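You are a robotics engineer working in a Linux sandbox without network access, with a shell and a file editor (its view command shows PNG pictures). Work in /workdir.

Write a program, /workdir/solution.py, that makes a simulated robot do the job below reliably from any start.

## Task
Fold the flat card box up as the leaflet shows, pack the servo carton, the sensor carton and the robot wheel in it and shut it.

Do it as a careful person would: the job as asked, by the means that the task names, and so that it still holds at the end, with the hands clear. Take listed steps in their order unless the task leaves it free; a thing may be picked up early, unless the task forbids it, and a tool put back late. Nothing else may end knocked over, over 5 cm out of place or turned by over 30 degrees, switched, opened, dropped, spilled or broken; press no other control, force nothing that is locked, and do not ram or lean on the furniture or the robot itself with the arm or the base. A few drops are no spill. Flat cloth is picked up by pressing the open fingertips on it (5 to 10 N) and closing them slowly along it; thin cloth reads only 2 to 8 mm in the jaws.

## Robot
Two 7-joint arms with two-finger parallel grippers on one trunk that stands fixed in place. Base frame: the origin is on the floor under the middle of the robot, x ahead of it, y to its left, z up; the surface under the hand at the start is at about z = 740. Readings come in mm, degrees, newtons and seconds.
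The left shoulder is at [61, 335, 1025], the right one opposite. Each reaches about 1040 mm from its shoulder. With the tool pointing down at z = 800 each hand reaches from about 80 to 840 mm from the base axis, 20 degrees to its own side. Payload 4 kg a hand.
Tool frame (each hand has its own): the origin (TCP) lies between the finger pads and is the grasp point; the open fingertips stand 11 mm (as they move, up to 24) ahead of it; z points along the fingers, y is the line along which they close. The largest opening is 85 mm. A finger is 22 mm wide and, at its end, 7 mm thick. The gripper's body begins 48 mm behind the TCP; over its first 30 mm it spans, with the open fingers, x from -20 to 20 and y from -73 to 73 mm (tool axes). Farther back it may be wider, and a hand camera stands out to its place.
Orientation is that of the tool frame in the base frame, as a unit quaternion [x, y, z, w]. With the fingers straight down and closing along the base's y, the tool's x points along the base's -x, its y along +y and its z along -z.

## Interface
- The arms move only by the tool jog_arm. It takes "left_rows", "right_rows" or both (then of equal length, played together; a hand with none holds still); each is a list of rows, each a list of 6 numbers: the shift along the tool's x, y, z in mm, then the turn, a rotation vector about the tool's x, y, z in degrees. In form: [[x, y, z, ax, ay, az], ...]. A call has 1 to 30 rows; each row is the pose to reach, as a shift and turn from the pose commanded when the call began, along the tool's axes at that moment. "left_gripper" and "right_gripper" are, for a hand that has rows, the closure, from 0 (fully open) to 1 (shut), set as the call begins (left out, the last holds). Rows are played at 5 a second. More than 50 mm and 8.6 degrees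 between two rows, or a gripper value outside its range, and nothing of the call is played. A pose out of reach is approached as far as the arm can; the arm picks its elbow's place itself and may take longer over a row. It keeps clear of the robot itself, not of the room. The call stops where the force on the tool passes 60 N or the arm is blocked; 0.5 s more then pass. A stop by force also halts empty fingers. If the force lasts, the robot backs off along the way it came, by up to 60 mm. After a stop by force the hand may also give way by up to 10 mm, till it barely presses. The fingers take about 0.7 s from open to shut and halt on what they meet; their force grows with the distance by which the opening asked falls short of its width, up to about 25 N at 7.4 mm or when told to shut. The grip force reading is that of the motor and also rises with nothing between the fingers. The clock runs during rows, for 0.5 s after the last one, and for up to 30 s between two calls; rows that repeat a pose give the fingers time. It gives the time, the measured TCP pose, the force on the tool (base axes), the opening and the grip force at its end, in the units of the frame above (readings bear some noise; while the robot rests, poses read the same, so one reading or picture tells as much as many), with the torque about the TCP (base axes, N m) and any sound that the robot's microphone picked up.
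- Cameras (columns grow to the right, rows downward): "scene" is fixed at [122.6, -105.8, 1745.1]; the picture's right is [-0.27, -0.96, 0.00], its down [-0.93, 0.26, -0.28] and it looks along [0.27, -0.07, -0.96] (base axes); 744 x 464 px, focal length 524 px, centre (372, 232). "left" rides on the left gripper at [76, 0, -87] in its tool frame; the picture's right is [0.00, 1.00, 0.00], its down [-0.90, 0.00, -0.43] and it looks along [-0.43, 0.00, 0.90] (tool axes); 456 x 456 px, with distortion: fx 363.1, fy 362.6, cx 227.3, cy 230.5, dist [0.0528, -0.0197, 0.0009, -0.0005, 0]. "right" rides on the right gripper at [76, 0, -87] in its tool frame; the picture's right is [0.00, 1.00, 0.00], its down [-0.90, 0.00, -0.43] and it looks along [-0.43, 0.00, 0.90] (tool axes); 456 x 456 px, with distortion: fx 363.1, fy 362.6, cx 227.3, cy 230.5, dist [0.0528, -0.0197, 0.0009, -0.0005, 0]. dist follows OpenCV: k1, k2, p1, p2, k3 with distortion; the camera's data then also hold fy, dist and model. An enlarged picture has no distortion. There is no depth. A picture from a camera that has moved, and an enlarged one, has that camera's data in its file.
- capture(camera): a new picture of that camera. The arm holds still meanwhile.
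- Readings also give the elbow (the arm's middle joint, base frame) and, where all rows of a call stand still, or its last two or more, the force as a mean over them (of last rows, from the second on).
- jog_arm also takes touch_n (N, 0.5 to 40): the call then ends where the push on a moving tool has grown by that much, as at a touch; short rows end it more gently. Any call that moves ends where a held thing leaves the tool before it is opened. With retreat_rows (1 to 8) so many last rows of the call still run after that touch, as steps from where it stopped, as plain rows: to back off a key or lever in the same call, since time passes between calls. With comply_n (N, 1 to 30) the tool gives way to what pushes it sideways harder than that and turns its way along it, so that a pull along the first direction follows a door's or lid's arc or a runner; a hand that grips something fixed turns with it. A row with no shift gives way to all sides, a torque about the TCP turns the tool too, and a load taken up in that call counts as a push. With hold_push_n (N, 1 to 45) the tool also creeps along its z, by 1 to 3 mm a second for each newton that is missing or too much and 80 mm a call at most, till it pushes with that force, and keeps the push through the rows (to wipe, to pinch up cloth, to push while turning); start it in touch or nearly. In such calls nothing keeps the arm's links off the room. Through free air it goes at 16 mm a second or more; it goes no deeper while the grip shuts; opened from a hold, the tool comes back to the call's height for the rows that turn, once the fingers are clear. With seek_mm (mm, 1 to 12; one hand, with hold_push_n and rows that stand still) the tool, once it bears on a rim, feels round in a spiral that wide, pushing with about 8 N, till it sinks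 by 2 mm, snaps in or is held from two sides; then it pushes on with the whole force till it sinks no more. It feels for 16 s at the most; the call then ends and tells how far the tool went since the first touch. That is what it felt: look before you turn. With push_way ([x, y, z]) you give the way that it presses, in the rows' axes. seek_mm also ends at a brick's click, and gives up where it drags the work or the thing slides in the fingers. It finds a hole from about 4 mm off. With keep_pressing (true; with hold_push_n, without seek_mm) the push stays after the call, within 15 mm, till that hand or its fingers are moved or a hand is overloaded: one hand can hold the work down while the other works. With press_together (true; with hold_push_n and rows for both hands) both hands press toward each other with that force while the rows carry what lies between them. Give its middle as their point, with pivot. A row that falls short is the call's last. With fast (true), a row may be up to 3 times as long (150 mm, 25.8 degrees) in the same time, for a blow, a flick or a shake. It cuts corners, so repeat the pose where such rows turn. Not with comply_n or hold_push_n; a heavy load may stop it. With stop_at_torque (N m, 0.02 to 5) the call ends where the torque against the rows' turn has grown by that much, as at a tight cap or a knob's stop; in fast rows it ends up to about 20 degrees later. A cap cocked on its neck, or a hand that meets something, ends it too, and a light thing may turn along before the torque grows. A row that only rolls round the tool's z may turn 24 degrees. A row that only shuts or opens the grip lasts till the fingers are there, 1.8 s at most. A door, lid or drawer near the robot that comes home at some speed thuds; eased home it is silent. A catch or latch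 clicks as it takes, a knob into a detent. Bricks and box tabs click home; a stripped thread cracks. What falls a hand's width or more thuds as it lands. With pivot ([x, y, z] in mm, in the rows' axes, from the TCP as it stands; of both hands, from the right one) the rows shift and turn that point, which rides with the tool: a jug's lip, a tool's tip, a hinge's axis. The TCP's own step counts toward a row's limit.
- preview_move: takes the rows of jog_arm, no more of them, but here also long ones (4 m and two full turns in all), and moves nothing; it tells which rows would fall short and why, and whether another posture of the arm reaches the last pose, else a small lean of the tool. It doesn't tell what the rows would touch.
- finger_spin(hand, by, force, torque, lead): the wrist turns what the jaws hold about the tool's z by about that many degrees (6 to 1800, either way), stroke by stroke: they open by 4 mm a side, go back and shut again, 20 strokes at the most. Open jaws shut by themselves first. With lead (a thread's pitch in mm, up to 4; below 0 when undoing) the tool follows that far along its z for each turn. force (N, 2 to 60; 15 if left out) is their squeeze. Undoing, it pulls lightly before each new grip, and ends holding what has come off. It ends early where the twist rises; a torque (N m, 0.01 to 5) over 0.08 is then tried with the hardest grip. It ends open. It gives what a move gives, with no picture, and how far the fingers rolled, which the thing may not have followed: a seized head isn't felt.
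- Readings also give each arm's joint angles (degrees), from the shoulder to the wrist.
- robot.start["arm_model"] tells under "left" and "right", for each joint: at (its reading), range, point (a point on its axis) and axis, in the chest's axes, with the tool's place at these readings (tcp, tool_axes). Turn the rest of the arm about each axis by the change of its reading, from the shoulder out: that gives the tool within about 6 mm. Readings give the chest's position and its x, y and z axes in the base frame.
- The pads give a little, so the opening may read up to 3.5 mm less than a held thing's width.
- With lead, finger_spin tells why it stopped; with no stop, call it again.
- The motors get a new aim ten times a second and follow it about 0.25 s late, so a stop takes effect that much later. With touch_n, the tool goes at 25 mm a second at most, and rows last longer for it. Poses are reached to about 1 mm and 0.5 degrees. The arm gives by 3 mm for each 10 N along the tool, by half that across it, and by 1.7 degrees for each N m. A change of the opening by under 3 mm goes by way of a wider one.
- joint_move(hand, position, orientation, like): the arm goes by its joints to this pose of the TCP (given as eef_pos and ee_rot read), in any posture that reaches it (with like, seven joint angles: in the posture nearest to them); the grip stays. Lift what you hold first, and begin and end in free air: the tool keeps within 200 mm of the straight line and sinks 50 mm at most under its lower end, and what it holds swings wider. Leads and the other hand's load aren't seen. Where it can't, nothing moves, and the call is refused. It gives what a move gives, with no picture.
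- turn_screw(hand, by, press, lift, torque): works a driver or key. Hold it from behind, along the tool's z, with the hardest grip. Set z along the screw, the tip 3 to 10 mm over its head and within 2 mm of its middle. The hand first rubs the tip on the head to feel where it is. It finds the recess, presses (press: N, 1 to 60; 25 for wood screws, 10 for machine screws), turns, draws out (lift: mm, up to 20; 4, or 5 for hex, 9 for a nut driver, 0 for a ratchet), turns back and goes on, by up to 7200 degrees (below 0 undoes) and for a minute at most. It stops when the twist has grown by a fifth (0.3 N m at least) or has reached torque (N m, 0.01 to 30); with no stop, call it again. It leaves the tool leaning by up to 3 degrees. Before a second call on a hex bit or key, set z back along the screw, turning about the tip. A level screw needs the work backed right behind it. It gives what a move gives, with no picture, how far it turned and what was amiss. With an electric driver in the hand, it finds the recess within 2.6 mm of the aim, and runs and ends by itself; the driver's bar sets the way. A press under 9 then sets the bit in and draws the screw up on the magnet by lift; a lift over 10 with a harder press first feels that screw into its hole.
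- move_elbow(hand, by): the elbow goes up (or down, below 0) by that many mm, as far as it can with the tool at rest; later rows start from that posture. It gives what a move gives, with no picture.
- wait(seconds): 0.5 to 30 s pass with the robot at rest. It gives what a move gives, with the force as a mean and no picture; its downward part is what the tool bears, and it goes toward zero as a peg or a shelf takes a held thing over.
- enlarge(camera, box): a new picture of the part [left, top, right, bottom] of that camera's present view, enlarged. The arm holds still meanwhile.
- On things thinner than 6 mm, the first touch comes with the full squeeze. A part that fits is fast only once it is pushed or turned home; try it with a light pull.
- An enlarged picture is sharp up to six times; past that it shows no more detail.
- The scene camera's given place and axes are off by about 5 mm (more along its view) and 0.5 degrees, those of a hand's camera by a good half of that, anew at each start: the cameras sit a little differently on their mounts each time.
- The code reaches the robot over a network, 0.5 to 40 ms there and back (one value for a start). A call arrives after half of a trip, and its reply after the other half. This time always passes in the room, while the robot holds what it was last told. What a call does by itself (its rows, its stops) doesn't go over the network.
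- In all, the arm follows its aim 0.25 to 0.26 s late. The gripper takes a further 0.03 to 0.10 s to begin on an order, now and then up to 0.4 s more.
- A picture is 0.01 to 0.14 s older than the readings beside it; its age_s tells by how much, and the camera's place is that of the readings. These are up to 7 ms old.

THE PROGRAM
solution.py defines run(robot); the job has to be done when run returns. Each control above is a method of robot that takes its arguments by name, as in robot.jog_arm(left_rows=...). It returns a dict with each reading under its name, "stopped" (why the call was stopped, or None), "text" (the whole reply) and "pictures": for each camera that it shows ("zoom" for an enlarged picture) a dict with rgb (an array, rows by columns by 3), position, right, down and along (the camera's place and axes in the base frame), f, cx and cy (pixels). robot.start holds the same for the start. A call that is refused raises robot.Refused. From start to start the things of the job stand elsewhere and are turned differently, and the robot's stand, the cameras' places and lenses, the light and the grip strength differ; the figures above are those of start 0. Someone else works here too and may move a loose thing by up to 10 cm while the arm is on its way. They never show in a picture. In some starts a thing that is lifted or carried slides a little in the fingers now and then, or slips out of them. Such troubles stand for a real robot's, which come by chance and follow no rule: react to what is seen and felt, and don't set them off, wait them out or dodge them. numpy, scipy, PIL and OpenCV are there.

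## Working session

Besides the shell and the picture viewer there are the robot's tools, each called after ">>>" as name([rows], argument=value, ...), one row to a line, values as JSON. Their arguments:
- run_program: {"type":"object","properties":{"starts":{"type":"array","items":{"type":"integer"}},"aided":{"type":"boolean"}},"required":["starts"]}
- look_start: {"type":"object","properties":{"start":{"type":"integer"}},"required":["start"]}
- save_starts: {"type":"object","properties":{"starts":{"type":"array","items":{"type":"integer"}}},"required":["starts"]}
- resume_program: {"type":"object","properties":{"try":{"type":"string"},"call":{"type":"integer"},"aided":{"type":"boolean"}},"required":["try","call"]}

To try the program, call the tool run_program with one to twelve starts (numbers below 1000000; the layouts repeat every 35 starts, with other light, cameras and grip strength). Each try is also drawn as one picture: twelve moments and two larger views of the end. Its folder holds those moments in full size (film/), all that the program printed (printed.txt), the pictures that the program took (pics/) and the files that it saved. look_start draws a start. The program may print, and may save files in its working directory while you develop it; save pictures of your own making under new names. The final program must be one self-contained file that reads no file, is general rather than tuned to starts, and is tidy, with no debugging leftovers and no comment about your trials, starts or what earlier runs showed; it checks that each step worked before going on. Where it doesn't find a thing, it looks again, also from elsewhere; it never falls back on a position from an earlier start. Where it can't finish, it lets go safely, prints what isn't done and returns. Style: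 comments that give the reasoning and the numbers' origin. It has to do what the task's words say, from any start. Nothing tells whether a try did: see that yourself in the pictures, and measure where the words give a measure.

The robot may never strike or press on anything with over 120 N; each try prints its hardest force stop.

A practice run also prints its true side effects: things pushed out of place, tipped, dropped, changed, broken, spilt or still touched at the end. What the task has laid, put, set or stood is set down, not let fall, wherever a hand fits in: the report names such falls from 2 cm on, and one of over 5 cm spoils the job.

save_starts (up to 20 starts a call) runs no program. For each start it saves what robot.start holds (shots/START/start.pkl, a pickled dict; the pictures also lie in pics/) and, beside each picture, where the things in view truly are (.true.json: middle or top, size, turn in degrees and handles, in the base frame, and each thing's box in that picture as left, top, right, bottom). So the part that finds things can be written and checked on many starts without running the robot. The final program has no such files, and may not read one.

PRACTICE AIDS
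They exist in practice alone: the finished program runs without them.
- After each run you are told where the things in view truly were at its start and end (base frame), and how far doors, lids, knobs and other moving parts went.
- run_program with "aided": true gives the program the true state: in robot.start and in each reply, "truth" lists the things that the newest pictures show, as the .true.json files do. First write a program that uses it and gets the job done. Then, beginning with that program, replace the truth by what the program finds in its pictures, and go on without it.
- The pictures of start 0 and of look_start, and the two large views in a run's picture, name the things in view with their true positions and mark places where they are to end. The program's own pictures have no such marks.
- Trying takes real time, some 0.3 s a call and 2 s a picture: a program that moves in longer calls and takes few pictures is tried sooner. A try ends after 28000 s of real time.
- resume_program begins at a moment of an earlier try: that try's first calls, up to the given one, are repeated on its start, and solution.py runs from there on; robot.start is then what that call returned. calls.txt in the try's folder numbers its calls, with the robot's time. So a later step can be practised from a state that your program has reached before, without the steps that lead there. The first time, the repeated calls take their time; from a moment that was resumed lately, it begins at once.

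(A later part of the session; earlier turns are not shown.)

```bash
cd /workdir && cat p/h_fold.py
```

```text
# ---------------------------------------------------------------- folding

NEAR, FAR, FRONT, BACK = vec(1, 0), vec(-1, 0), vec(0, -1), vec(0, 1)
HOME = {"left": (0, -100), "right": (0, 230)}  # each camera sees its half of the box from here
ABOVE = 80.0        # fingertip height that clears upright walls
ON_CARD = 2.2       # what a fingertip pressed on the card reads
WALL_TOP = WALL + CARD
# The card has a friction of 0.35 on the table, so this hold bears the push of a prying finger.
HOLD_FORCE = 35.0
# A crease yields to 4.3 N at the panel's edge; a finger's friction of 0.57 needs 8 N for that.
PRY_FORCE = 12.0
SLIDE_FORCE = 18.0


class Folder:
    """Both hands' work on the box. Places are in the box frame."""

    def __init__(self, scene):
        self.scene, self.arms = scene, scene.arms

    @property
    def box(self):
        return self.scene.box

    # ---- ways to move

    def tip(self, x, y, z, camera, lean=0.0, edge=0, load=(0, 0, 0)):
        """The shut fingertip at a place, the camera on one side, the hand leaning to that side.

        edge +1 steers the tip's edge on the camera's side and -1 the other one, not its middle.
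        """
        axes = self.box.axes
        return Spot(self.box.origin + axes @ (x, y, z), axes @ pointing_down(camera, camera * lean),
                    vec(edge * TIP_HALF, 0, TIP), axes @ load)

    def lead(self, name, *spots, **options):
        self.arms.move(**options, **{name: spots})

    def stand_by(self, left=FRONT, right=BACK):
        self.arms.hover(left=self.tip(*HOME["left"], LOOK_HEIGHT - TIP, left),
                        right=self.tip(*HOME["right"], LOOK_HEIGHT - TIP, right))

    @contextmanager
    def pinned(self, name, x, y, camera, lean=0.0, z=ON_CARD, force=HOLD_FORCE):
        """Hold the card down with one hand. It loads and unloads in place, so as not to drag it."""
        def at(height, load=0.0):
            along_finger = camera * np.tan(np.radians(lean)) * (height - z)
            return self.tip(*((x, y) + along_finger), height, camera, lean, edge=int(lean > 0), load=(0, 0, load))

        self.lead(name, at(z + 12))
        try:
            self.lead(name, at(z), at(z, force), speed=35, dwell=0.4)
            if self.arms[name].force[2] < 0.6 * force:
                raise Snag(f"the {name} hand does not bear on the card")
            yield
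        finally:
            self.lead(name, at(z), at(z + 8), speed=50)
            self.lead(name, at(max(ABOVE, z + 12)))

    def stroke(self, hinge, way):
        """Spots for a finger that works a panel from outside: (mm out from the crease, height)."""
        def at(out, z, lean=0.0, push=0.0):
            return self.tip(*(hinge + way * out), z, way, lean, edge=-1, load=(*(way * push), 0))
        return at

    def pry(self, name, hinge, way, length):
        """Raise a flat panel's edge by friction, so far that it stays off the table.

        Gives the crease's place as the finger has felt it.
        """
        at = self.stroke(hinge, way)
        self.lead(name, at(length + 5, ABOVE), at(length + 5, 8))
        self.lead(name, at(length + 5, 0), speed=25)
        for _ in range(3):
            spot = at(length, 0, push=PRY_FORCE)
            self.lead(name, spot, speed=25, dwell=0.4)
            hand, outward = self.arms[name], self.box.axes @ (*way, 0)
            hinge = hinge + way * ((hand.pose[0] + hand.pose[1] @ spot.point - spot.place) @ outward)
            at = self.stroke(hinge, way)
            if hand.force @ outward > 0.75 * PRY_FORCE:
                break
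        else:
            raise Snag("the finger does not find the card's edge")
        self.lead(name, *[at(*length * heading(angle), push=PRY_FORCE) for angle in (4, 10, 20, 30)],
                  at(*length * heading(40), push=PRY_FORCE - 3), speed=length / 5 + 5, dwell=0.4)
        self.lead(name, at(*length * heading(25)), at(length + 6, length / 5), speed=40)
        return hinge

    def bend(self, name, panel, hinge, way, length, over, dwell):
        """Fold a panel of the flat card up and on to the angle over, and let it spring back."""
        if self.box.state[panel] < 8:
            hinge = self.pry(name, hinge, way, length)
        else:
            self.lead(name, self.stroke(hinge, way)(length + 6, ABOVE))
        at = self.stroke(hinge, way)
        # The tip goes under the raised edge and pushes the panel upright with its face. Leaning
        # out by 10 degrees keeps the finger's thicker link off the card.
        self.lead(name, at(length + 6, 3), speed=60)
        path = [at(length - 6, 3), *[at(*(length * heading(angle) - (6, 10)), lean) for angle, lean in ((25, 2), (35, 5), (45, 10))],
                at(0, 24, 10)]
        for angle in np.linspace(100, over, 7):  # then it presses on the panel 8 mm inside its edge
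            c, s = heading(angle)
            path.append(at((length - 8) * c + 1.5 * s - 2, min(1.5 + (length - 8) * s - 1.5 * c, 24 + (angle - 90) / 3),
                           min(10, (180 - angle) / 3)))
        self.lead(name, *path, speed=28, dwell=dwell)  # a crease sets more while it is held
        self.lead(name, at(-15, 32, 10), at(30, 32, 10), at(30, ABOVE), speed=75)

    def work(self, action, slack, *goals):
        """Do a step of the leaflet and check it. The first crease of each goal is the one judged."""
        def pending():
            return [name for name, angle in (next(iter(goal.items())) for goal in goals)
                    if abs(self.box.state[name] - angle) > slack]

        if pending():
            try:
                action(pending())
            finally:
                self.stand_by()
                self.scene.look(*goals)
        if pending():
            raise Snag(", ".join(f"the {name} is at {self.box.state[name]:.0f} degrees" for name in pending()))

    # ---- bringing the blank to its place

    def slide(self, poses, tips):
        """Drag the blank with two fingertips; they grip it better than the table does."""
        def spots(pose, z, load=0.0):
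            places = [vec(*place, TABLE_Z + z) for place in placed(tips, pose)]
            return {name: Spot(place, self.arms[name].upright(place + (0, 0, TIP), yaw), vec(0, 0, TIP), vec(0, 0, load))
                    for name, yaw, place in zip(("left", "right"), (90, -90), places)}

        def through(*stops, **options):
            self.arms.move(**options, **{name: [stop[name] for stop in stops] for name in stops[0]})

        self.arms.hover(**spots(poses[0], LOOK_HEIGHT - TIP))
        self.scene.look()
        if np.linalg.norm(placed(tips, self.box.pose) - placed(tips, poses[0]), axis=1).max() > 12:
            return  # it has been moved; the way has to be planned anew
        through(spots(poses[0], 14), width=0)
        through(spots(poses[0], ON_CARD), spots(poses[0], ON_CARD, SLIDE_FORCE), speed=35, dwell=0.2)
        try:
            self.box.state.update(zip(("x", "y", "yaw"), poses[-1]))
            through(*[spots(pose, ON_CARD, SLIDE_FORCE) for pose in poses], speed=30, dwell=0.4)  # any faster and they skid
            through(spots(poses[-1], ON_CARD), spots(poses[-1], 10), speed=25)
        finally:
            self.arms.hover(**spots(poses[-1], LOOK_HEIGHT - TIP))
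            self.scene.look()

    def calibrate(self):
        """See the flat blank from two sides with each camera, which fixes it and the mounts to 1 mm."""
        self.stand_by()
        views = self.scene.look()
        self.stand_by(NEAR, FAR)
        if fit_box(self.box, views + [self.arms.view(name) for name in HOME], calibrate=True) < GOOD_FIT:
            raise Snag("the pictures of the blank do not agree")

    # ---- the leaflet's steps

    def fold_pair(self, pending, kind, crease, y, length, over):
        """Fold the sides or the wings. The other hand holds in line with the push, or the card spins."""
        self.stand_by(NEAR, FAR)
        for folder, holder, way, side in (("left", "right", NEAR, "near"), ("right", "left", FAR, "far")):
            if f"{side} {kind}" in pending:
                hold = way[0] * (30 - crease)
                self.arms.move(width=0, **{folder: [self.tip(way[0] * (crease + length + 16), y, 140, way)],
                                           holder: [self.tip(hold, y, 140, -way)]})
                with self.pinned(holder, hold, y, -way):
                    self.bend(folder, f"{side} {kind}", vec(way[0] * crease, y), way, length, over, dwell=4)

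    def fold_sides(self):
        # Bent to 165 degrees a side springs back to 90; its ears meet the floor and are bent outward.
        self.work(lambda pending: self.fold_pair(pending, "side", HALF_WIDTH, 0, WALL, 165), 20,
                  *[{f"{side} side": 90, f"{side} front ear": -35, f"{side} back ear": -35} for side in ("near", "far")])

    def sweep_ears(self, name, camera, pending):
        """Lead a finger round each ear's crease, 38 mm out, from outside it to 170 degrees."""
        for side, sx in (("near", 1), ("far", -1)):
            def at(angle, z=22.0):
                c, s = heading(angle)
                along, normal = vec(-sx * s, camera[1] * c), vec(sx * c, camera[1] * s)
                finger = CARD / 2 + FINGER_THICKNESS * abs(c) + TIP_HALF * abs(s)
                return self.tip(*(vec(sx * (HALF_WIDTH + CARD / 2), camera[1] * EAR_CREASE) + 38 * along + finger * normal), z, camera)

            if any(ear.startswith(side) for ear in pending):
                self.lead(name, at(-70, ABOVE), at(-70), speed=125)
                self.lead(name, *map(at, range(-55, 171, 15)), speed=60, dwell=2)
                self.lead(name, *map(at, range(140, 59, -20)), at(60, ABOVE), speed=125)

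    def fold_ears(self):
        def action(pending):
            self.stand_by()
            for end, folder, holder, camera, y, lean, force in (("back", "right", "left", BACK, -120, 15, 25),
                                                                ("front", "left", "right", FRONT, 60, 25, HOLD_FORCE)):
                ears = [ear for ear in pending if end in ear]
                if ears:
                    self.arms.move(width=0, **{folder: [self.tip(0, camera[1] * 140, 100, camera)],
                                               holder: [self.tip(0, y, 100, -camera, lean, edge=1)]})
                    with self.pinned(holder, 0, y, -camera, lean, force=force):
                        self.sweep_ears(folder, camera, ears)

        self.work(action, 30, *[{f"{side} {end} ear": 88, f"{side} side": 80} for side in ("near", "far") for end in ("front", "back")])

    @contextmanager
    def floor_pinned(self, left=FRONT):
        """The right hand holds the floor, leaning out of the way of the left one at the front."""
        self.stand_by(left)
        self.lead("right", self.tip(0, 60, 100, BACK, 25, edge=1), width=0)
        with self.pinned("right", 0, 60, BACK, 25):
            yield

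    def square_sides(self):
        """Bending the ears lets the sides sag, and then the ears' tops would jam the front wall."""
        def action(pending):
            with self.floor_pinned():
                for sx in (1 if side.startswith("near") else -1 for side in pending):
                    clear, pushed = (self.tip(sx * x, -45, 32, FRONT) for x in (126, 100))
                    self.lead("left", self.tip(sx * 126, -45, ABOVE, FRONT), clear, speed=150, width=0)
                    self.lead("left", pushed, speed=30, dwell=0.6)
                    self.lead("left", clear, self.tip(sx * 126, -45, ABOVE, FRONT), speed=75)

        self.work(action, 4, {"near side": 91}, {"far side": 91})

    def roll_front(self):
        """Raise the front wall and roll its top and the inner wall over the ears."""
        def action(_):
            hinge, length = vec(0, -HALF_DEPTH), FRONT_EDGE - HALF_DEPTH
            with self.floor_pinned():
                self.lead("left", self.stroke(hinge, FRONT)(length + 6, 120), width=0)
                if self.box.state["front wall"] < 8:
                    hinge = self.pry("left", hinge, FRONT, length)
                at = self.stroke(hinge, FRONT)
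                self.lead("left", at(length + 6, 5), speed=80)
                self.lead("left", at(length - 6, 5), *[at(*(length * heading(angle) - (5, 15)), lean) for angle, lean
                                                       in ((20, 2), (30, 5), (45, 10), (60, 10), (75, 10))], at(0, 93, 5), speed=40)
                # This path stays on the inner wall as it swings down, until the tabs meet the floor.
                self.lead("left", *[at(*point) for point in ((-15, 91), (-32, 86), (-42, 76), (-48, 66), (-52, 56), (-54, 46),
                                                             (-54, 36), (-50, 26), (-51, 16), (-47, 6), (-42, 6))], speed=22, dwell=1.5)
                self.lead("left", at(-46, 20), at(-42, 110), speed=50)

        self.work(action, 15, {"front wall": 52, "wall top": 57, "inner wall": 35})

    def lock_front(self):
        """Pinch the inner wall against the front wall, then press the tabs down into their slots."""
        def jaws(width, *points, **options):
            """Lead the outer finger's pad through (y, z, lean toward the front)."""
            self.lead("left", *[self.tip(0, y, z, FAR)._replace(axes=self.box.axes @ pointing_down(FAR, FRONT * lean),
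                                                                point=vec(0, -width / 2, fingertips_ahead(width)))
                                for y, z, lean in points], width=width, **options)

        def action(_):
            self.arms.heard = ""
            with self.floor_pinned(FAR):
                # The jaws straddle the roll, stand the front wall up, and turn upright as they come
                # down, so that the inner finger wipes the inner wall down to the floor.
                jaws(58, (-160, 90, 30), (-150, 50, 52), (-122, 36, 52), speed=150)
                try:
                    jaws(52, (-100, 40, 50), (-79, 42, 50), speed=30, dwell=0.2)
                    jaws(35, (-79, 45, 45), dwell=0.4)
                    jaws(35, (-79, 43, 20), (-79, 30, 17), (-79, 20, 10), (-80, 10, 4), (-81, 4, 0), speed=20, dwell=0.4)
                    jaws(0, (-72, 6, 0), speed=15, dwell=0.8)
                    jaws(0, (-78, 7, 0), speed=15, dwell=1.5)
                    if self.arms["left"].width > 13:  # three layers of card are 9 to 10 mm
                        raise Snag("the inner wall is not home")
                finally:
                    self.arms.stay("left", width=min(self.arms["left"].width + 20, OPENING), dwell=0.6)
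                    self.lead("left", self.tip(0, -78, 110, FAR), speed=100)
                for x in (0, 50, -50):
                    if x == 0 or self.arms.heard.count("click") < 2:
                        self.lead("left", self.tip(x, -75, ABOVE, FAR), width=0, dwell=0.4)
                        with self.pinned("left", x, -75, FAR, z=WALL_TOP - 1, force=22):
                            pass

        self.work(action, 8, {"front wall": 90, "wall top": 90, "inner wall": 90})

    def on_tray(self, tilt, y, z):
        """Where a point (y, z) of the tray is when that is rocked back by tilt."""
        c, s = heading(tilt)
        y, z = y - HALF_DEPTH, z - CARD / 2
        return HALF_DEPTH + y * c + z * s, CARD / 2 - y * s + z * c

    def raise_back(self):
        """Bend the back wall up against the tray. Pulling at the lid would bend the lid's own
        crease instead, so the wall is held flat and the tray is tipped up to it."""
        def at(tilt, out=0.0):
            return self.tip(0, *self.on_tray(tilt, -HALF_DEPTH - CARD / 2 - out, 22), FRONT, edge=-1)

        def action(_):
            self.stand_by()
            start = self.box.state["tilt"]
            self.arms.move(width=0, left=[self.tip(0, -100, 160, FRONT)], right=[self.tip(0, 112, 100, BACK, 35, edge=1)])
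            with self.pinned("right", 0, 112, BACK, 35):
                self.lead("left", at(start, 8))
                self.lead("left", at(start, -7), speed=25, dwell=0.2)  # the arm's give makes that about 7 N
                self.lead("left", *[at(tilt, -7) for tilt in (3, 8, 15, 22, 30, 40, 50, 60, 70, 80, 88, 92) if tilt > start],
                          speed=60, dwell=1.5)
                self.lead("left", *[at(tilt, -6) for tilt in (85, 75, 65, 55, 47)], at(47, 25), speed=75)

        self.work(action, 12, {"back wall": 32, "tilt": 32})

    def fold_wings(self):
        # Bent flat they rest at 98 degrees, leaning in far enough to pass inside the sides.
        self.work(lambda pending: self.fold_pair(pending, "wing", LID_HALF_WIDTH, 215, WING, 180), 12,
                  {"near wing": 98}, {"far wing": 98}, {"back wall": 32, "tilt": 32})

    def fold_flap(self):
        """The flap is left at about 70 degrees: its spring against the inner wall keeps the lid shut."""
        def action(_):
            self.stand_by()
            self.arms.move(width=0, left=[self.tip(0, 180, 170, FRONT)], right=[self.tip(0, FLAP_CREASE + FLAP + 16, 170, BACK)])
            with self.pinned("left", 0, 180, FRONT):
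                self.bend("right", "flap", vec(0, FLAP_CREASE), BACK, FLAP, 120, dwell=3)

        self.work(action, 15, {"flap": 69}, {"back wall": 32, "tilt": 32})

    def lower_tray(self):
        """Rock the box onto its floor again, which lifts the lid off the table."""
        def action(_):
            self.stand_by()
            tilts = np.linspace(self.box.state["tilt"], 0, 5)
            path = [self.tip(0, *self.on_tray(tilt, -80, WALL_TOP + 1), FRONT) for tilt in tilts]
            self.lead("left", path[0]._replace(place=path[0].place + (0, 0, 30)), width=0)
            self.lead("left", *path, speed=50, dwell=0.6)

        self.work(action, 5, {"tilt": 0, "back wall": 30})

    def shut_lid(self):
        def on_lid(opening, radius):
            """The right fingertip on the lid, when that is open by so many degrees."""
            c, s = heading(opening)
            return self.tip(0, HALF_DEPTH - radius * c + 1.5 * s, WALL + 1.5 + radius * s + 1.5 * c, BACK, 25, edge=-1)

        def behind(angle, radius, offset):
            """The same fingertip behind the back wall and the lid, while they swing up as one."""
            return self.tip(0, *((HALF_DEPTH, 1.5) + radius * heading(angle) + offset), BACK, 25, edge=-1)

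        def tucker(y, z):
            return self.tip(0, y, z, FRONT, 15, edge=-1)

        def action(_):
            self.stand_by()
            start = self.box.state["back wall"] - 4
            self.arms.move(width=0, left=[self.tip(0, -78, 90, FRONT, 40, edge=1)],
                           right=[self.tip(0, 300, 220, BACK, 25, edge=-1), behind(start, 207, (14, -14))])
            # The left hand holds the front wall until the flap comes near it.
            with self.pinned("left", 0, -78, FRONT, 40, z=WALL_TOP - 1, force=25):
                self.lead("right", *[behind(angle, 207, (-9, -14)) for angle in (26, 35, 45, 55, 65) if angle > start], speed=75)
                self.lead("right", *[behind(*point, (1.5, 0)) for point in ((72, 175), (80, 155), (90, 135))], speed=60)
                self.lead("right", *[on_lid(*point) for point in ((75, 75), (60, 65), (48, 55), (35, 48))], speed=40)
            self.lead("left", self.tip(0, -135, 100, FRONT, 40, edge=1), speed=100)
            # With the lid 20 degrees open it pushes the flap in past the inner wall, and goes down with it.
            self.arms.move(speed=40, left=[tucker(-110, 105)], right=[on_lid(20, 45)])
            self.lead("left", tucker(-80, 97), tucker(-70, 88), tucker(-63, 84), speed=30, dwell=0.2)
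            self.arms.move(speed=20, dwell=0.2, left=[tucker(-68, 64)], right=[on_lid(9, 45)])
            self.lead("left", tucker(-85, 70), tucker(-90, 120), speed=60)
            self.arms.move(speed=40, left=[self.tip(0, -72, 110, FRONT)], right=[on_lid(0, 45)])
            # The tip spans the lid's end and the wall's top, so the lid stops flush with that.
            self.lead("left", self.tip(0, -72, WALL_TOP, FRONT), self.tip(0, -72, WALL_TOP, FRONT, load=(0, 0, 12)), speed=30, dwell=6)
            self.arms.move(speed=50, left=[self.tip(0, -72, 90, FRONT)], right=[on_lid(40, 50)])

        self.work(action, 8, {"lid": 90, "back wall": 90, "flap": 88})
```

```bash
cd /workdir && cat p/c_see.py p/d_arms.py
```

```text
# ---------------------------------------------------------------- seeing

CELL = 4.0                    # size of a cell of the table map
MAP_CORNER = vec(-100, -900)  # the map covers all that the arms can reach ahead of the robot
MAP_SHAPE = (380, 320)        # rows run along y, columns along x
MAP_POINTS = np.dstack(np.meshgrid(np.arange(MAP_SHAPE[1]), np.arange(MAP_SHAPE[0]))) * CELL + MAP_CORNER


def on_map(polygons):
    """Mask of the map's cells under polygons of the base frame."""
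    return filled(MAP_SHAPE, [(polygon[:, :2] - MAP_CORNER) / CELL for polygon in polygons]) > 0


def distance_to(mask):
    """For each cell of the map, the distance to the nearest cell of the mask."""
    return np.minimum(cv2.distanceTransform((~mask).astype(np.uint8), cv2.DIST_L2, 5), 1000) * CELL


def read_map(values, points):
    cells = np.round((np.asarray(points)[..., :2] - MAP_CORNER) / CELL).astype(int)
    return values[np.clip(cells[..., 1], 0, MAP_SHAPE[0] - 1), np.clip(cells[..., 0], 0, MAP_SHAPE[1] - 1)]


class View:
    """One picture, freed of lens distortion and sorted by colour.

    mount is the camera's error on its mount: a shift along its own axes, then a turn about them.
    The views of a camera share that array, so they all gain when it is corrected.
    """

    def __init__(self, picture, camera, mount):
        self.camera, self.mount = camera, mount
        self.place = np.array(picture["position"], float)
        self.axes = np.array([picture["right"], picture["down"], picture["along"]], float)
        self.lens = np.array([[picture["f"], 0, picture["cx"]],
                              [0, picture.get("fy", picture["f"]), picture["cy"]], [0, 0, 1]], float)
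        rgb = np.ascontiguousarray(picture["rgb"])
        if picture.get("dist") is not None:
            rgb = cv2.undistort(rgb, self.lens, np.array(picture["dist"], float))
        self.shape = rgb.shape[:2]
        self.sort_colours(cv2.GaussianBlur(rgb.astype(np.float32), (0, 0), 0.7))

    def sort_colours(self, rgb):
        # Log ratios of the channels do not change with shade, and a colour cast only shifts them,
        # so they are taken relative to the green table. Card then lies at (0.43, 0.22); white, grey
        # and the floor have a second ratio under 0.1; the three parts lie far out on three sides.
        log = np.log(rgb + 3)
        red, green = log[..., 0] - log[..., 1], log[..., 1] - log[..., 2]
        lit = rgb.max(axis=2) > 30
        greenish = lit & (red - 0.7 * green < -0.22) & (green > -0.05) & (green < 0.35)
        seen = greenish.mean() > 0.01
        red = red - (np.median(red[greenish]) if seen else -0.22)
        green = green - (np.median(green[greenish]) if seen else 0.15)
        self.table = lit & (abs(red) < 0.13) & (abs(green) < 0.15)
        self.card = lit & (red > 0.32) & (red < 0.7) & (green > 0.12) & (green < 0.6) & (red - green < 0.33)
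        # How strongly a pixel has each part's colour: 0 is white, at (0.21, -0.1), and from 1 on it is sure.
        self.tints = {"servo carton": (lit & (red < 0.26)) * (-0.1 - green) / 0.28,
                      "sensor carton": (lit & (red > 0.25) & (green > -0.3)) * (red - green - 0.31) / 0.31,
                      WHEEL: (lit & (red > 0.15) & (red < 0.6)) * (green + 0.1) / 0.85}
        # +1 on card, -1 on the table, in between on their blurred border, 0 on anything else.
        near = np.ones((5, 5), np.uint8)
        border = lit & (cv2.dilate(self.card.astype(np.uint8), near) & cv2.dilate(self.table.astype(np.uint8), near) > 0)
        self.cardness = np.where(self.card | self.table | border, np.clip((red - 0.23) / 0.18, -1, 1), 0).astype(np.float32)

    def pose(self, change=0.0):
        """The camera's true place and axes."""
        mount = self.mount + change
        return self.place + mount[:3] @ self.axes, cv2.Rodrigues(np.radians(mount[3:]))[0] @ self.axes

    def project(self, points, change=0.0):
        place, axes = self.pose(change)
        rays = (points - place) @ axes.T @ self.lens.T
        return rays[..., :2] / np.maximum(rays[..., 2:], 1.0)

    def cast(self, pixels, z):
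        """Where the rays through these pixels meet a level plane."""
        place, axes = self.pose()
        rays = np.insert(np.asarray(pixels, float), 2, 1, axis=-1) @ np.linalg.inv(self.lens).T @ axes
        return (place + rays * (z - place[2]) / rays[..., 2:])[..., :2]

    @staticmethod
    def read(image, pixels):
        pixels = np.clip(pixels, -99, 9999).astype(np.float32)
        return cv2.remap(image.astype(np.float32), pixels[..., 0], pixels[..., 1], cv2.INTER_LINEAR)

    def from_above(self, image):
        """An image of this view laid on the map of the table."""
        return self.read(image, self.project(np.insert(MAP_POINTS, 2, TABLE_Z, axis=2)))

    def silhouette(self, outlines):
        return filled(self.shape, [self.project(outline) for outline in outlines])

    def match_edges(self, box, reach):
        """Pair the box's expected silhouette with the card's border against the table.

        Gives the edge samples that were found, their outward normals in the picture, and how far
        along its normal each should lie. reach is how far to search, in pixels.
        """
        pixels = self.project(box.edges())
        at, along = pixels[:, 0], pixels[:, 1] - pixels[:, 0]
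        normal = along[:, ::-1] * (1, -1) / (np.linalg.norm(along, axis=1, keepdims=True) + 1e-9)

        def across(image, steps):
            return self.read(image, at[:, None] + normal[:, None] * np.asarray(steps)[:, None])

        # On the silhouette there is card to one side and none for a good way to the other.
        covered = across(self.silhouette(box.outlines()), (-8, -5, -2.5, 2.5, 5, 8)) > 0.5
        outward = (covered[:, 2] & ~covered[:, 3:].any(axis=1)) * 1 - (covered[:, 3] & ~covered[:, :3].any(axis=1))
        normal = normal * outward[:, None]
        steps = np.arange(-reach - 4, reach + 5)
        profile = across(self.cardness, steps)
        inside = sum(profile[:, k:k + 2 * reach + 1] for k in (0, 1, 2)) / 3
        outside = sum(profile[:, k:k + 2 * reach + 1] for k in (6, 7, 8)) / 3
        crossing = (inside > 0.55) & (outside < -0.55)
        best = np.argmax(np.where(crossing, 100 - abs(steps[4:-4]), 0), axis=1)
        found = np.flatnonzero(crossing.any(axis=1) & (outward != 0))
        # Within the nine pixels round a crossing, the share of card says where the border lies.
        window = np.take_along_axis(profile, best[:, None] + np.arange(9), axis=1)
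        high, low = window.max(axis=1), window.min(axis=1)
        border = steps[best] - 0.5 + (window - low[:, None]).sum(axis=1) / (high - low + 1e-6)
        thickness = abs(((pixels[:, 2] - at) * normal).sum(axis=1))
        return found, normal[found], ((at * normal).sum(axis=1) + border - thickness)[found]


def fit_box(box, views, loose=(), calibrate=False):
    """Fit the box's place and the loose angles to the views; with calibrate, the mounts too.

    Gives the share of the expected silhouette's visible border that the fit explains.
    """
    names = ["x", "y", "yaw", *loose]
    cameras = sorted({view.camera for view in views}) if calibrate else []
    mounts = {view.camera: view.mount for view in views}
    # Weak priors keep what no view shows from drifting; the mounts' are the task's tolerances.
    spread = vec(60, 60, 20, *[15] * len(loose), *[3, 3, 3, 0.3, 0.3, 0.3] * len(cameras))
    moved = np.concatenate([np.zeros(len(names))] + [mounts[camera] for camera in cameras])
    for reach in (30, 20, 12, 7, 4, 4):
        pairs = [(view, *view.match_edges(box, reach)) for view in views]

        def split(step):
            return ({name: box.state[name] + s for name, s in zip(names, step)},
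                    dict(zip(cameras, step[len(names):].reshape(-1, 6))))

        def misses(step):
            changes, remount = split(step)
            points = box.edges(changes)[:, 0]
            return np.concatenate([(view.project(points[found], remount.get(view.camera, 0.0)) * normal).sum(axis=1) - goal
                                   for view, found, normal, goal in pairs])

        miss = misses(np.zeros(len(spread)))
        if len(miss) < 20:
            return 0.0
        slope = np.array([(misses(0.01 * unit) - miss) / 0.01 for unit in np.eye(len(spread))]).T
        step = np.zeros(len(spread))
        for _ in range(8):
            # Far misses are other edges and count less; neighbours err alike, hence the 0.25.
            weight = 0.25 / (1 + ((miss + slope @ step) / (reach / 4)) ** 2)
            step = -np.linalg.solve(slope.T * weight @ slope + np.diag(spread ** -2),
                                    slope.T * weight @ miss + moved / spread ** 2)
        changes, remount = split(step)
        box.state.update(changes)
        for camera, change in remount.items():
            mounts[camera] += change
        moved += step
    close = sum(len(view.match_edges(box, 3)[0]) for view in views)
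    return close / max(sum(len(view.match_edges(box, 30)[0]) for view in views), 40)


def agreement(box, views, changes=()):
    """Pixels of card less pixels of table inside the box's silhouette."""
    outlines = box.outlines(changes)
    return sum(float((view.cardness * view.silhouette(outlines)).sum()) for view in views)


def search_box(views, outlines, yaws):
    """The pose at which outlines (box frame) cover most card and least table, and that share."""
    evidence = np.clip(sum(view.from_above(view.cardness) for view in views), -1, 1)
    radius = int(350 / CELL)  # the flap's corners are farthest from the box's origin
    best = (-np.inf, None)
    for yaw in yaws:
        stamp = filled((2 * radius + 1,) * 2, [placed(o, vec(0, 0, yaw)) / CELL + radius for o in outlines])
        score = cv2.filter2D(evidence, -1, stamp / np.float32(stamp.sum()), borderType=cv2.BORDER_CONSTANT)
        cell = np.unravel_index(np.argmax(score), MAP_SHAPE)
        if score[cell] > best[0]:
            best = (float(score[cell]), vec(*MAP_POINTS[cell], yaw))
    return best[1], best[0]


def part_corners(name, pose):
    """Points whose hull is the coloured part of a carton or of the wheel."""
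    length, width, height = PARTS[name]
    if name == WHEEL:
        return np.insert(HUB_RADIUS * heading(np.arange(0, 360, 10)).T + pose[:2], 2, TABLE_Z + height, axis=1)
    base = placed(rectangle(-length / 2, length / 2, -width / 2, width / 2), pose)
    return np.concatenate([np.insert(base, 2, z, axis=1) for z in (TABLE_Z, TABLE_Z + height)])


def spot_part(view, name):
    """Poses (x, y, yaw of the long side) of the blobs that fit this part, each with its misfit."""
    size, tint = PARTS[name], view.tints[name]
    # Glare washes a part out toward white, so paler blobs are tried too if they have a sure core.
    masks = [cv2.morphologyEx((tint > level).astype(np.uint8), cv2.MORPH_CLOSE, np.ones((7, 7), np.uint8)) for level in (1, 0.5, 0.2)]
    ways = heading(np.arange(0, 360, 7.5))
    spots = []
    for contour in [contour for mask in masks for contour in cv2.findContours(mask, cv2.RETR_LIST, cv2.CHAIN_APPROX_SIMPLE)[0]]:
        area = cv2.contourArea(contour)
        if area < 120 or (filled(view.shape, [contour[:, 0]]) & masks[0]).sum() < 0.1 * area:
            continue
        hull = cv2.convexHull(contour)[:, 0].astype(float)
        middle, (a, b), yaw = cv2.minAreaRect(view.cast(hull, TABLE_Z + size[2]).astype(np.float32))
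        if min(a, b) < 22 or max(a, b) > 110:  # plugs and leads have the same colours but are thin
            continue
        extent = (hull @ ways).max(axis=0) + 0.5

        def misses(pose):
            return (view.project(part_corners(name, pose)) @ ways).max(axis=0) - extent

        fit = min((least_squares(misses, (*middle, yaw + quarter), loss="soft_l1") for quarter in (0, 90)),
                  key=lambda result: result.cost)
        pixel = np.linalg.norm(view.place - (*middle, TABLE_Z)) / view.lens[0, 0]
        spots.append((fit.x, float(np.sqrt(np.mean(fit.fun ** 2)) * pixel)))
    return spots


# ---------------------------------------------------------------- the arms

TIP = 24.0         # the shut fingertips stand this far ahead of the TCP
TIP_HALF = 11.0    # and are twice this long along the tool's x
OPENING = 85.0
WRIST = 310.0      # the wrist's middle lies this far behind the TCP
REACH = (272, 712)  # span of the wrist from the shoulder: elbow limit and full stretch, less a margin
HOVER = 140.0      # TCP height for the last look at a part; the picture then spans 10 cm round it

# How the arm gives under load, fitted to commanded and measured poses: rad per N mm at each joint,
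# mm per N along the tool's axes, and rad per N mm at the tool (the task's 1.7 degrees per N m).
JOINT_GIVE = 1e-6 * vec(0.95, 1.05, 1.0, 0.8, 1.05, 1.6, 0.0)
TOOL_GIVE = vec(0.19, 0.19, 0.29)
TOOL_TWIST = 28.5e-6

# Where a point of the tool is to be, the tool's axes, that point (tool frame), and the force that
# is expected on it there.
Spot = namedtuple("Spot", "place axes point load", defaults=(np.zeros(3), np.zeros(3)))


def fingertips_ahead(width):
    """How far the fingertips stand ahead of the TCP; each finger swings on a link of 57 mm."""
    return TIP + 57.15 * (np.sqrt(1 - (width / 114.3 - 0.103) ** 2) - 0.9947)


def pointing_down(camera, lean=(0, 0)):
    """Tool axes with the camera on this side, and the top leaning by (x, y) degrees."""
    x = vec(*camera, 0)
    axes = np.column_stack([x, np.cross((0, 0, -1), x), (0, 0, -1)])
    return turn((-lean[1], lean[0], 0), np.hypot(*lean)) @ axes if np.any(lean) else axes


def rotation_between(axes, other):
    """Rotation vector from one set of axes to another, in the axes of the first."""
    return Rotation.from_matrix(axes.T @ other).as_rotvec()


class Hand:
    """One arm: its kinematics, its latest readings, and the pose it was last told to take."""

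    def __init__(self, name, start):
        model, chest = start["arm_model"][name], np.array(start["chest position"])
        self.name = name
        self.model_angles, self.limits = np.array(model["at"]), np.array(model["range"])
        self.pivots, self.hinges = np.array(model["point"]) + chest, np.array(model["axis"], float)
        self.model_tool = np.array(model["tcp"]) + chest, Rotation.from_matrix(np.array(model["tool_axes"]).T).as_matrix()
        self.shoulder = self.pivots[1]
        self.read(start)
        self.aim = self.pose

    def read(self, reply):
        name = self.name
        self.pose = np.array(reply[f"{name}_eef_pos"]), Rotation.from_quat(reply[f"{name}_ee_rot"]).as_matrix()
        self.force = np.array(reply.get(f"{name}_mean force", reply[f"{name}_ft_force"]))
        self.width = reply[f"{name}_gripper_width"]
        self.angles = np.array(reply[f"{name}_joint angles"])

    @property
    def camera_yaw(self):
        return np.degrees(np.arctan2(self.aim[1][1, 0], self.aim[1][0, 0]))

    def forward(self, angles):
        """The tool's place and axes at these joint angles, and the Jacobian there."""
        rotation, shift, pivots, hinges = np.eye(3), np.zeros(3), [], []
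        for pivot, hinge, angle in zip(self.pivots, self.hinges, angles - self.model_angles):
            pivots.append(rotation @ pivot + shift)
            hinges.append(rotation @ hinge)
            rotation = rotation @ turn(hinge, angle)
            shift = pivots[-1] - rotation @ pivot
        place = rotation @ self.model_tool[0] + shift
        return place, rotation @ self.model_tool[1], np.vstack([np.cross(hinges, place - pivots).T, np.transpose(hinges)])

    def solve(self, angles, place, axes):
        """Joint angles for a pose, found from these with the third joint left as it is; or None."""
        scale = vec(1, 1, 1, 300, 300, 300)  # a radian counts as much as 300 mm
        for _ in range(40):
            at, at_axes, jacobian = self.forward(angles)
            error = scale * np.r_[place - at, at_axes @ rotation_between(at_axes, axes)]
            if np.linalg.norm(error) < 0.3:
                return angles
            jacobian = scale[:, None] * jacobian * (np.arange(7) != 2)
            step = np.degrees(jacobian.T @ np.linalg.solve(jacobian @ jacobian.T + 100 * np.eye(6), error))
            angles = angles + step * min(1, 15 / abs(step).max())
        return None

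    def posture(self, place, axes):
        """Joint angles with the elbow up and a little outward, which leaves room for the other arm."""
        side = 1 if self.name == "left" else -1
        wrist = place - WRIST * axes[:, 2] - self.shoulder
        swing = np.degrees(np.arctan2(-side * wrist[1], wrist[0]))
        roll = wrap(-np.degrees(np.arctan2(side * axes[1, 0], axes[0, 0])) - swing)
        best = (-np.inf, None)
        for elbow in (-20, -35, -5, -50, 10):
            angles = self.solve(vec(swing + 0.6 * elbow, 40, elbow, 85, -0.6 * elbow, 55, roll), place, axes)
            if angles is not None:
                angles[6] = wrap(angles[6])
                margin = np.minimum(angles - self.limits[:, 0], self.limits[:, 1] - angles)
                if margin[3] > 0 and np.delete(margin, 3).min() > 15:  # the elbow's bend is not free
                    return angles
                if margin.min() > best[0]:
                    best = (margin.min(), angles)
        return best[1]

    def upright(self, place, camera_yaw):
        """Tool axes pointing down, leaning just enough to keep the wrist within its reach."""
        outward = place[:2] - self.shoulder[:2]
        span, rise = np.linalg.norm(outward), place[2] + WRIST - self.shoulder[2]
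        shift = np.clip(span, *np.sqrt(np.maximum(np.square(REACH) - rise ** 2, 0))) - span
        return pointing_down(heading(camera_yaw), outward / span * np.degrees(shift / WRIST))

    def command_for(self, spot):
        """The pose to command so that the tool, giving under the spot's load, comes to the spot."""
        place = spot.place - spot.axes @ spot.point
        if not spot.load.any():
            return place, spot.axes
        angles = self.solve(self.angles, place, spot.axes)
        jacobian = self.forward(self.angles if angles is None else angles)[2]
        wrench = np.r_[spot.load, np.cross(spot.axes @ spot.point, spot.load)]
        give = jacobian @ (JOINT_GIVE * (jacobian.T @ wrench))
        give += np.r_[spot.axes @ (TOOL_GIVE * (spot.load @ spot.axes)), TOOL_TWIST * wrench[3:]]
        return place - give[:3], Rotation.from_rotvec(-give[3:]).as_matrix() @ spot.axes


class Arms:
    """Moves both hands through spots of the base frame, and takes pictures."""

    def __init__(self, robot):
        self.robot = robot
        self.hands = {name: Hand(name, robot.start) for name in ("left", "right")}
        self.mounts = {camera: np.zeros(6) for camera in self.hands}
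        self.heard = ""

    def __getitem__(self, name):
        return self.hands[name]

    def call(self, control, **arguments):
        try:
            reply = getattr(self.robot, control)(**arguments)
        except self.robot.Refused as refusal:
            raise Snag(f"{control} was refused: {refusal}") from None
        if "left_eef_pos" in reply:
            for hand in self.hands.values():
                hand.read(reply)
        self.heard += str(reply.get("heard", ""))
        return reply

    def view(self, camera):
        return View(self.call("capture", camera=camera)["pictures"][camera], camera, self.mounts[camera])

    def swing(self, name, spot):
        """Go by the joints. Long turns by rows let the posture drift into a joint's limit."""
        hand = self.hands[name]
        place, axes = hand.command_for(spot)
        angles = hand.posture(place, axes)
        if angles is None:
            raise Snag(f"the {name} hand cannot reach {place.round()}")
        reply = self.call("joint_move", hand=name, position=place.tolist(),
                          orientation=Rotation.from_matrix(axes).as_quat().tolist(), like=angles.tolist())
        hand.aim = hand.pose if reply["stopped"] else (place, axes)
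        if reply["stopped"]:
            raise Snag(reply["stopped"])

    def move(self, speed=200.0, dwell=0.0, width=None, touch=None, carrying=False, **ways):
        """Lead each named hand through its list of spots, in step, at up to speed mm/s.

        width is the opening for those hands. Gives True if the move ended early at a touch.
        """
        paths = {name: [self.hands[name].aim] for name in ways}
        for leg in range(max(map(len, ways.values()))):
            ends = {name: self.hands[name].command_for(way[min(leg, len(way) - 1)]) for name, way in ways.items()}
            legs = {name: (*paths[name][-1], place - paths[name][-1][0], rotation_between(paths[name][-1][1], axes))
                    for name, (place, axes) in ends.items()}
            # Rows come five a second and may turn 8.6 degrees; 6 leaves room to go on after a stop.
            count = max(max(np.linalg.norm(shift) * 5 / speed, np.degrees(np.linalg.norm(spin)) / 6, 1)
                        for _, _, shift, spin in legs.values())
            for share in np.linspace(0, 1, int(np.ceil(count)) + 1)[1:]:
                for name, (place, axes, shift, spin) in legs.items():
                    paths[name].append((place + shift * share, axes @ Rotation.from_rotvec(spin * share).as_matrix()))
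        paths = {name: path[1:] + path[-1:] * round(dwell * 5) for name, path in paths.items()}
        options = {} if touch is None else {"touch_n": touch}
        if width is not None:
            options.update({f"{name}_gripper": 1 - width / OPENING for name in ways})
        return self.play(paths, options, carrying)

    def play(self, paths, options, carrying):
        stops = 0
        while any(paths.values()):
            rows = {}
            for name, path in paths.items():
                place, axes = self.hands[name].aim
                rows[f"{name}_rows"] = [np.r_[(p - place) @ axes, np.degrees(rotation_between(axes, a))].tolist()
                                        for p, a in path[:30]]
            reply = self.call("jog_arm", **rows, **options)
            stop, played = reply["stopped"], 30
            for name, path in paths.items():
                hand = self.hands[name]
                hand.aim = hand.pose if stop else path[:30][-1]
                if f"{name} hand out of reach" in reply["text"] and np.linalg.norm(hand.aim[0] - hand.pose[0]) > 4:
                    hand.aim = hand.pose
                    raise Snag(f"the {name} hand fell short")
            if stop and "as much as was asked" in stop:
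                return True
            if stop:
                # Card that slides between open fingers is reported like a dropped thing: go on.
                stops += 1
                if carrying or "left the tool" not in stop or stops > 3:
                    raise Snag(stop)
                row = re.search(r"row (\d+)", stop)
                played = int(row.group(1)) - 1 if row else 0
            paths = {name: path[played:] for name, path in paths.items()}
        return False

    def stay(self, name, width, dwell=0.2):
        self.move(width=width, dwell=dwell, **{name: [Spot(*self.hands[name].aim)]})

    def lift(self, height):
        """Raise the hands straight up until their TCPs are at least this far over the table."""
        aims = {name: hand.aim for name, hand in self.hands.items()}
        ways = {name: [Spot(vec(*place[:2], TABLE_Z + height), axes)]
                for name, (place, axes) in aims.items() if place[2] < TABLE_Z + height - 2}
        if ways:
            self.move(speed=150, **ways)

    def hover(self, **spots):
        """Take both hands, open, to spots well over the table: up, across in step, then round."""
        goals = {name: self.hands[name].command_for(spot) for name, spot in spots.items()}
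        away = [name for name, (place, axes) in goals.items() if np.linalg.norm(place - self.hands[name].aim[0]) > 15
                or np.linalg.norm(rotation_between(axes, self.hands[name].aim[1])) > 0.1]
        self.lift(HOVER + 30)
        ways = {}
        for name, (place, _) in goals.items():
            hand = self.hands[name]
            ways[name] = [Spot(place, hand.upright(place, hand.camera_yaw)) if name in away else Spot(*hand.aim)]
        self.move(width=OPENING, **ways)
        for name in away:
            self.swing(name, spots[name])
```

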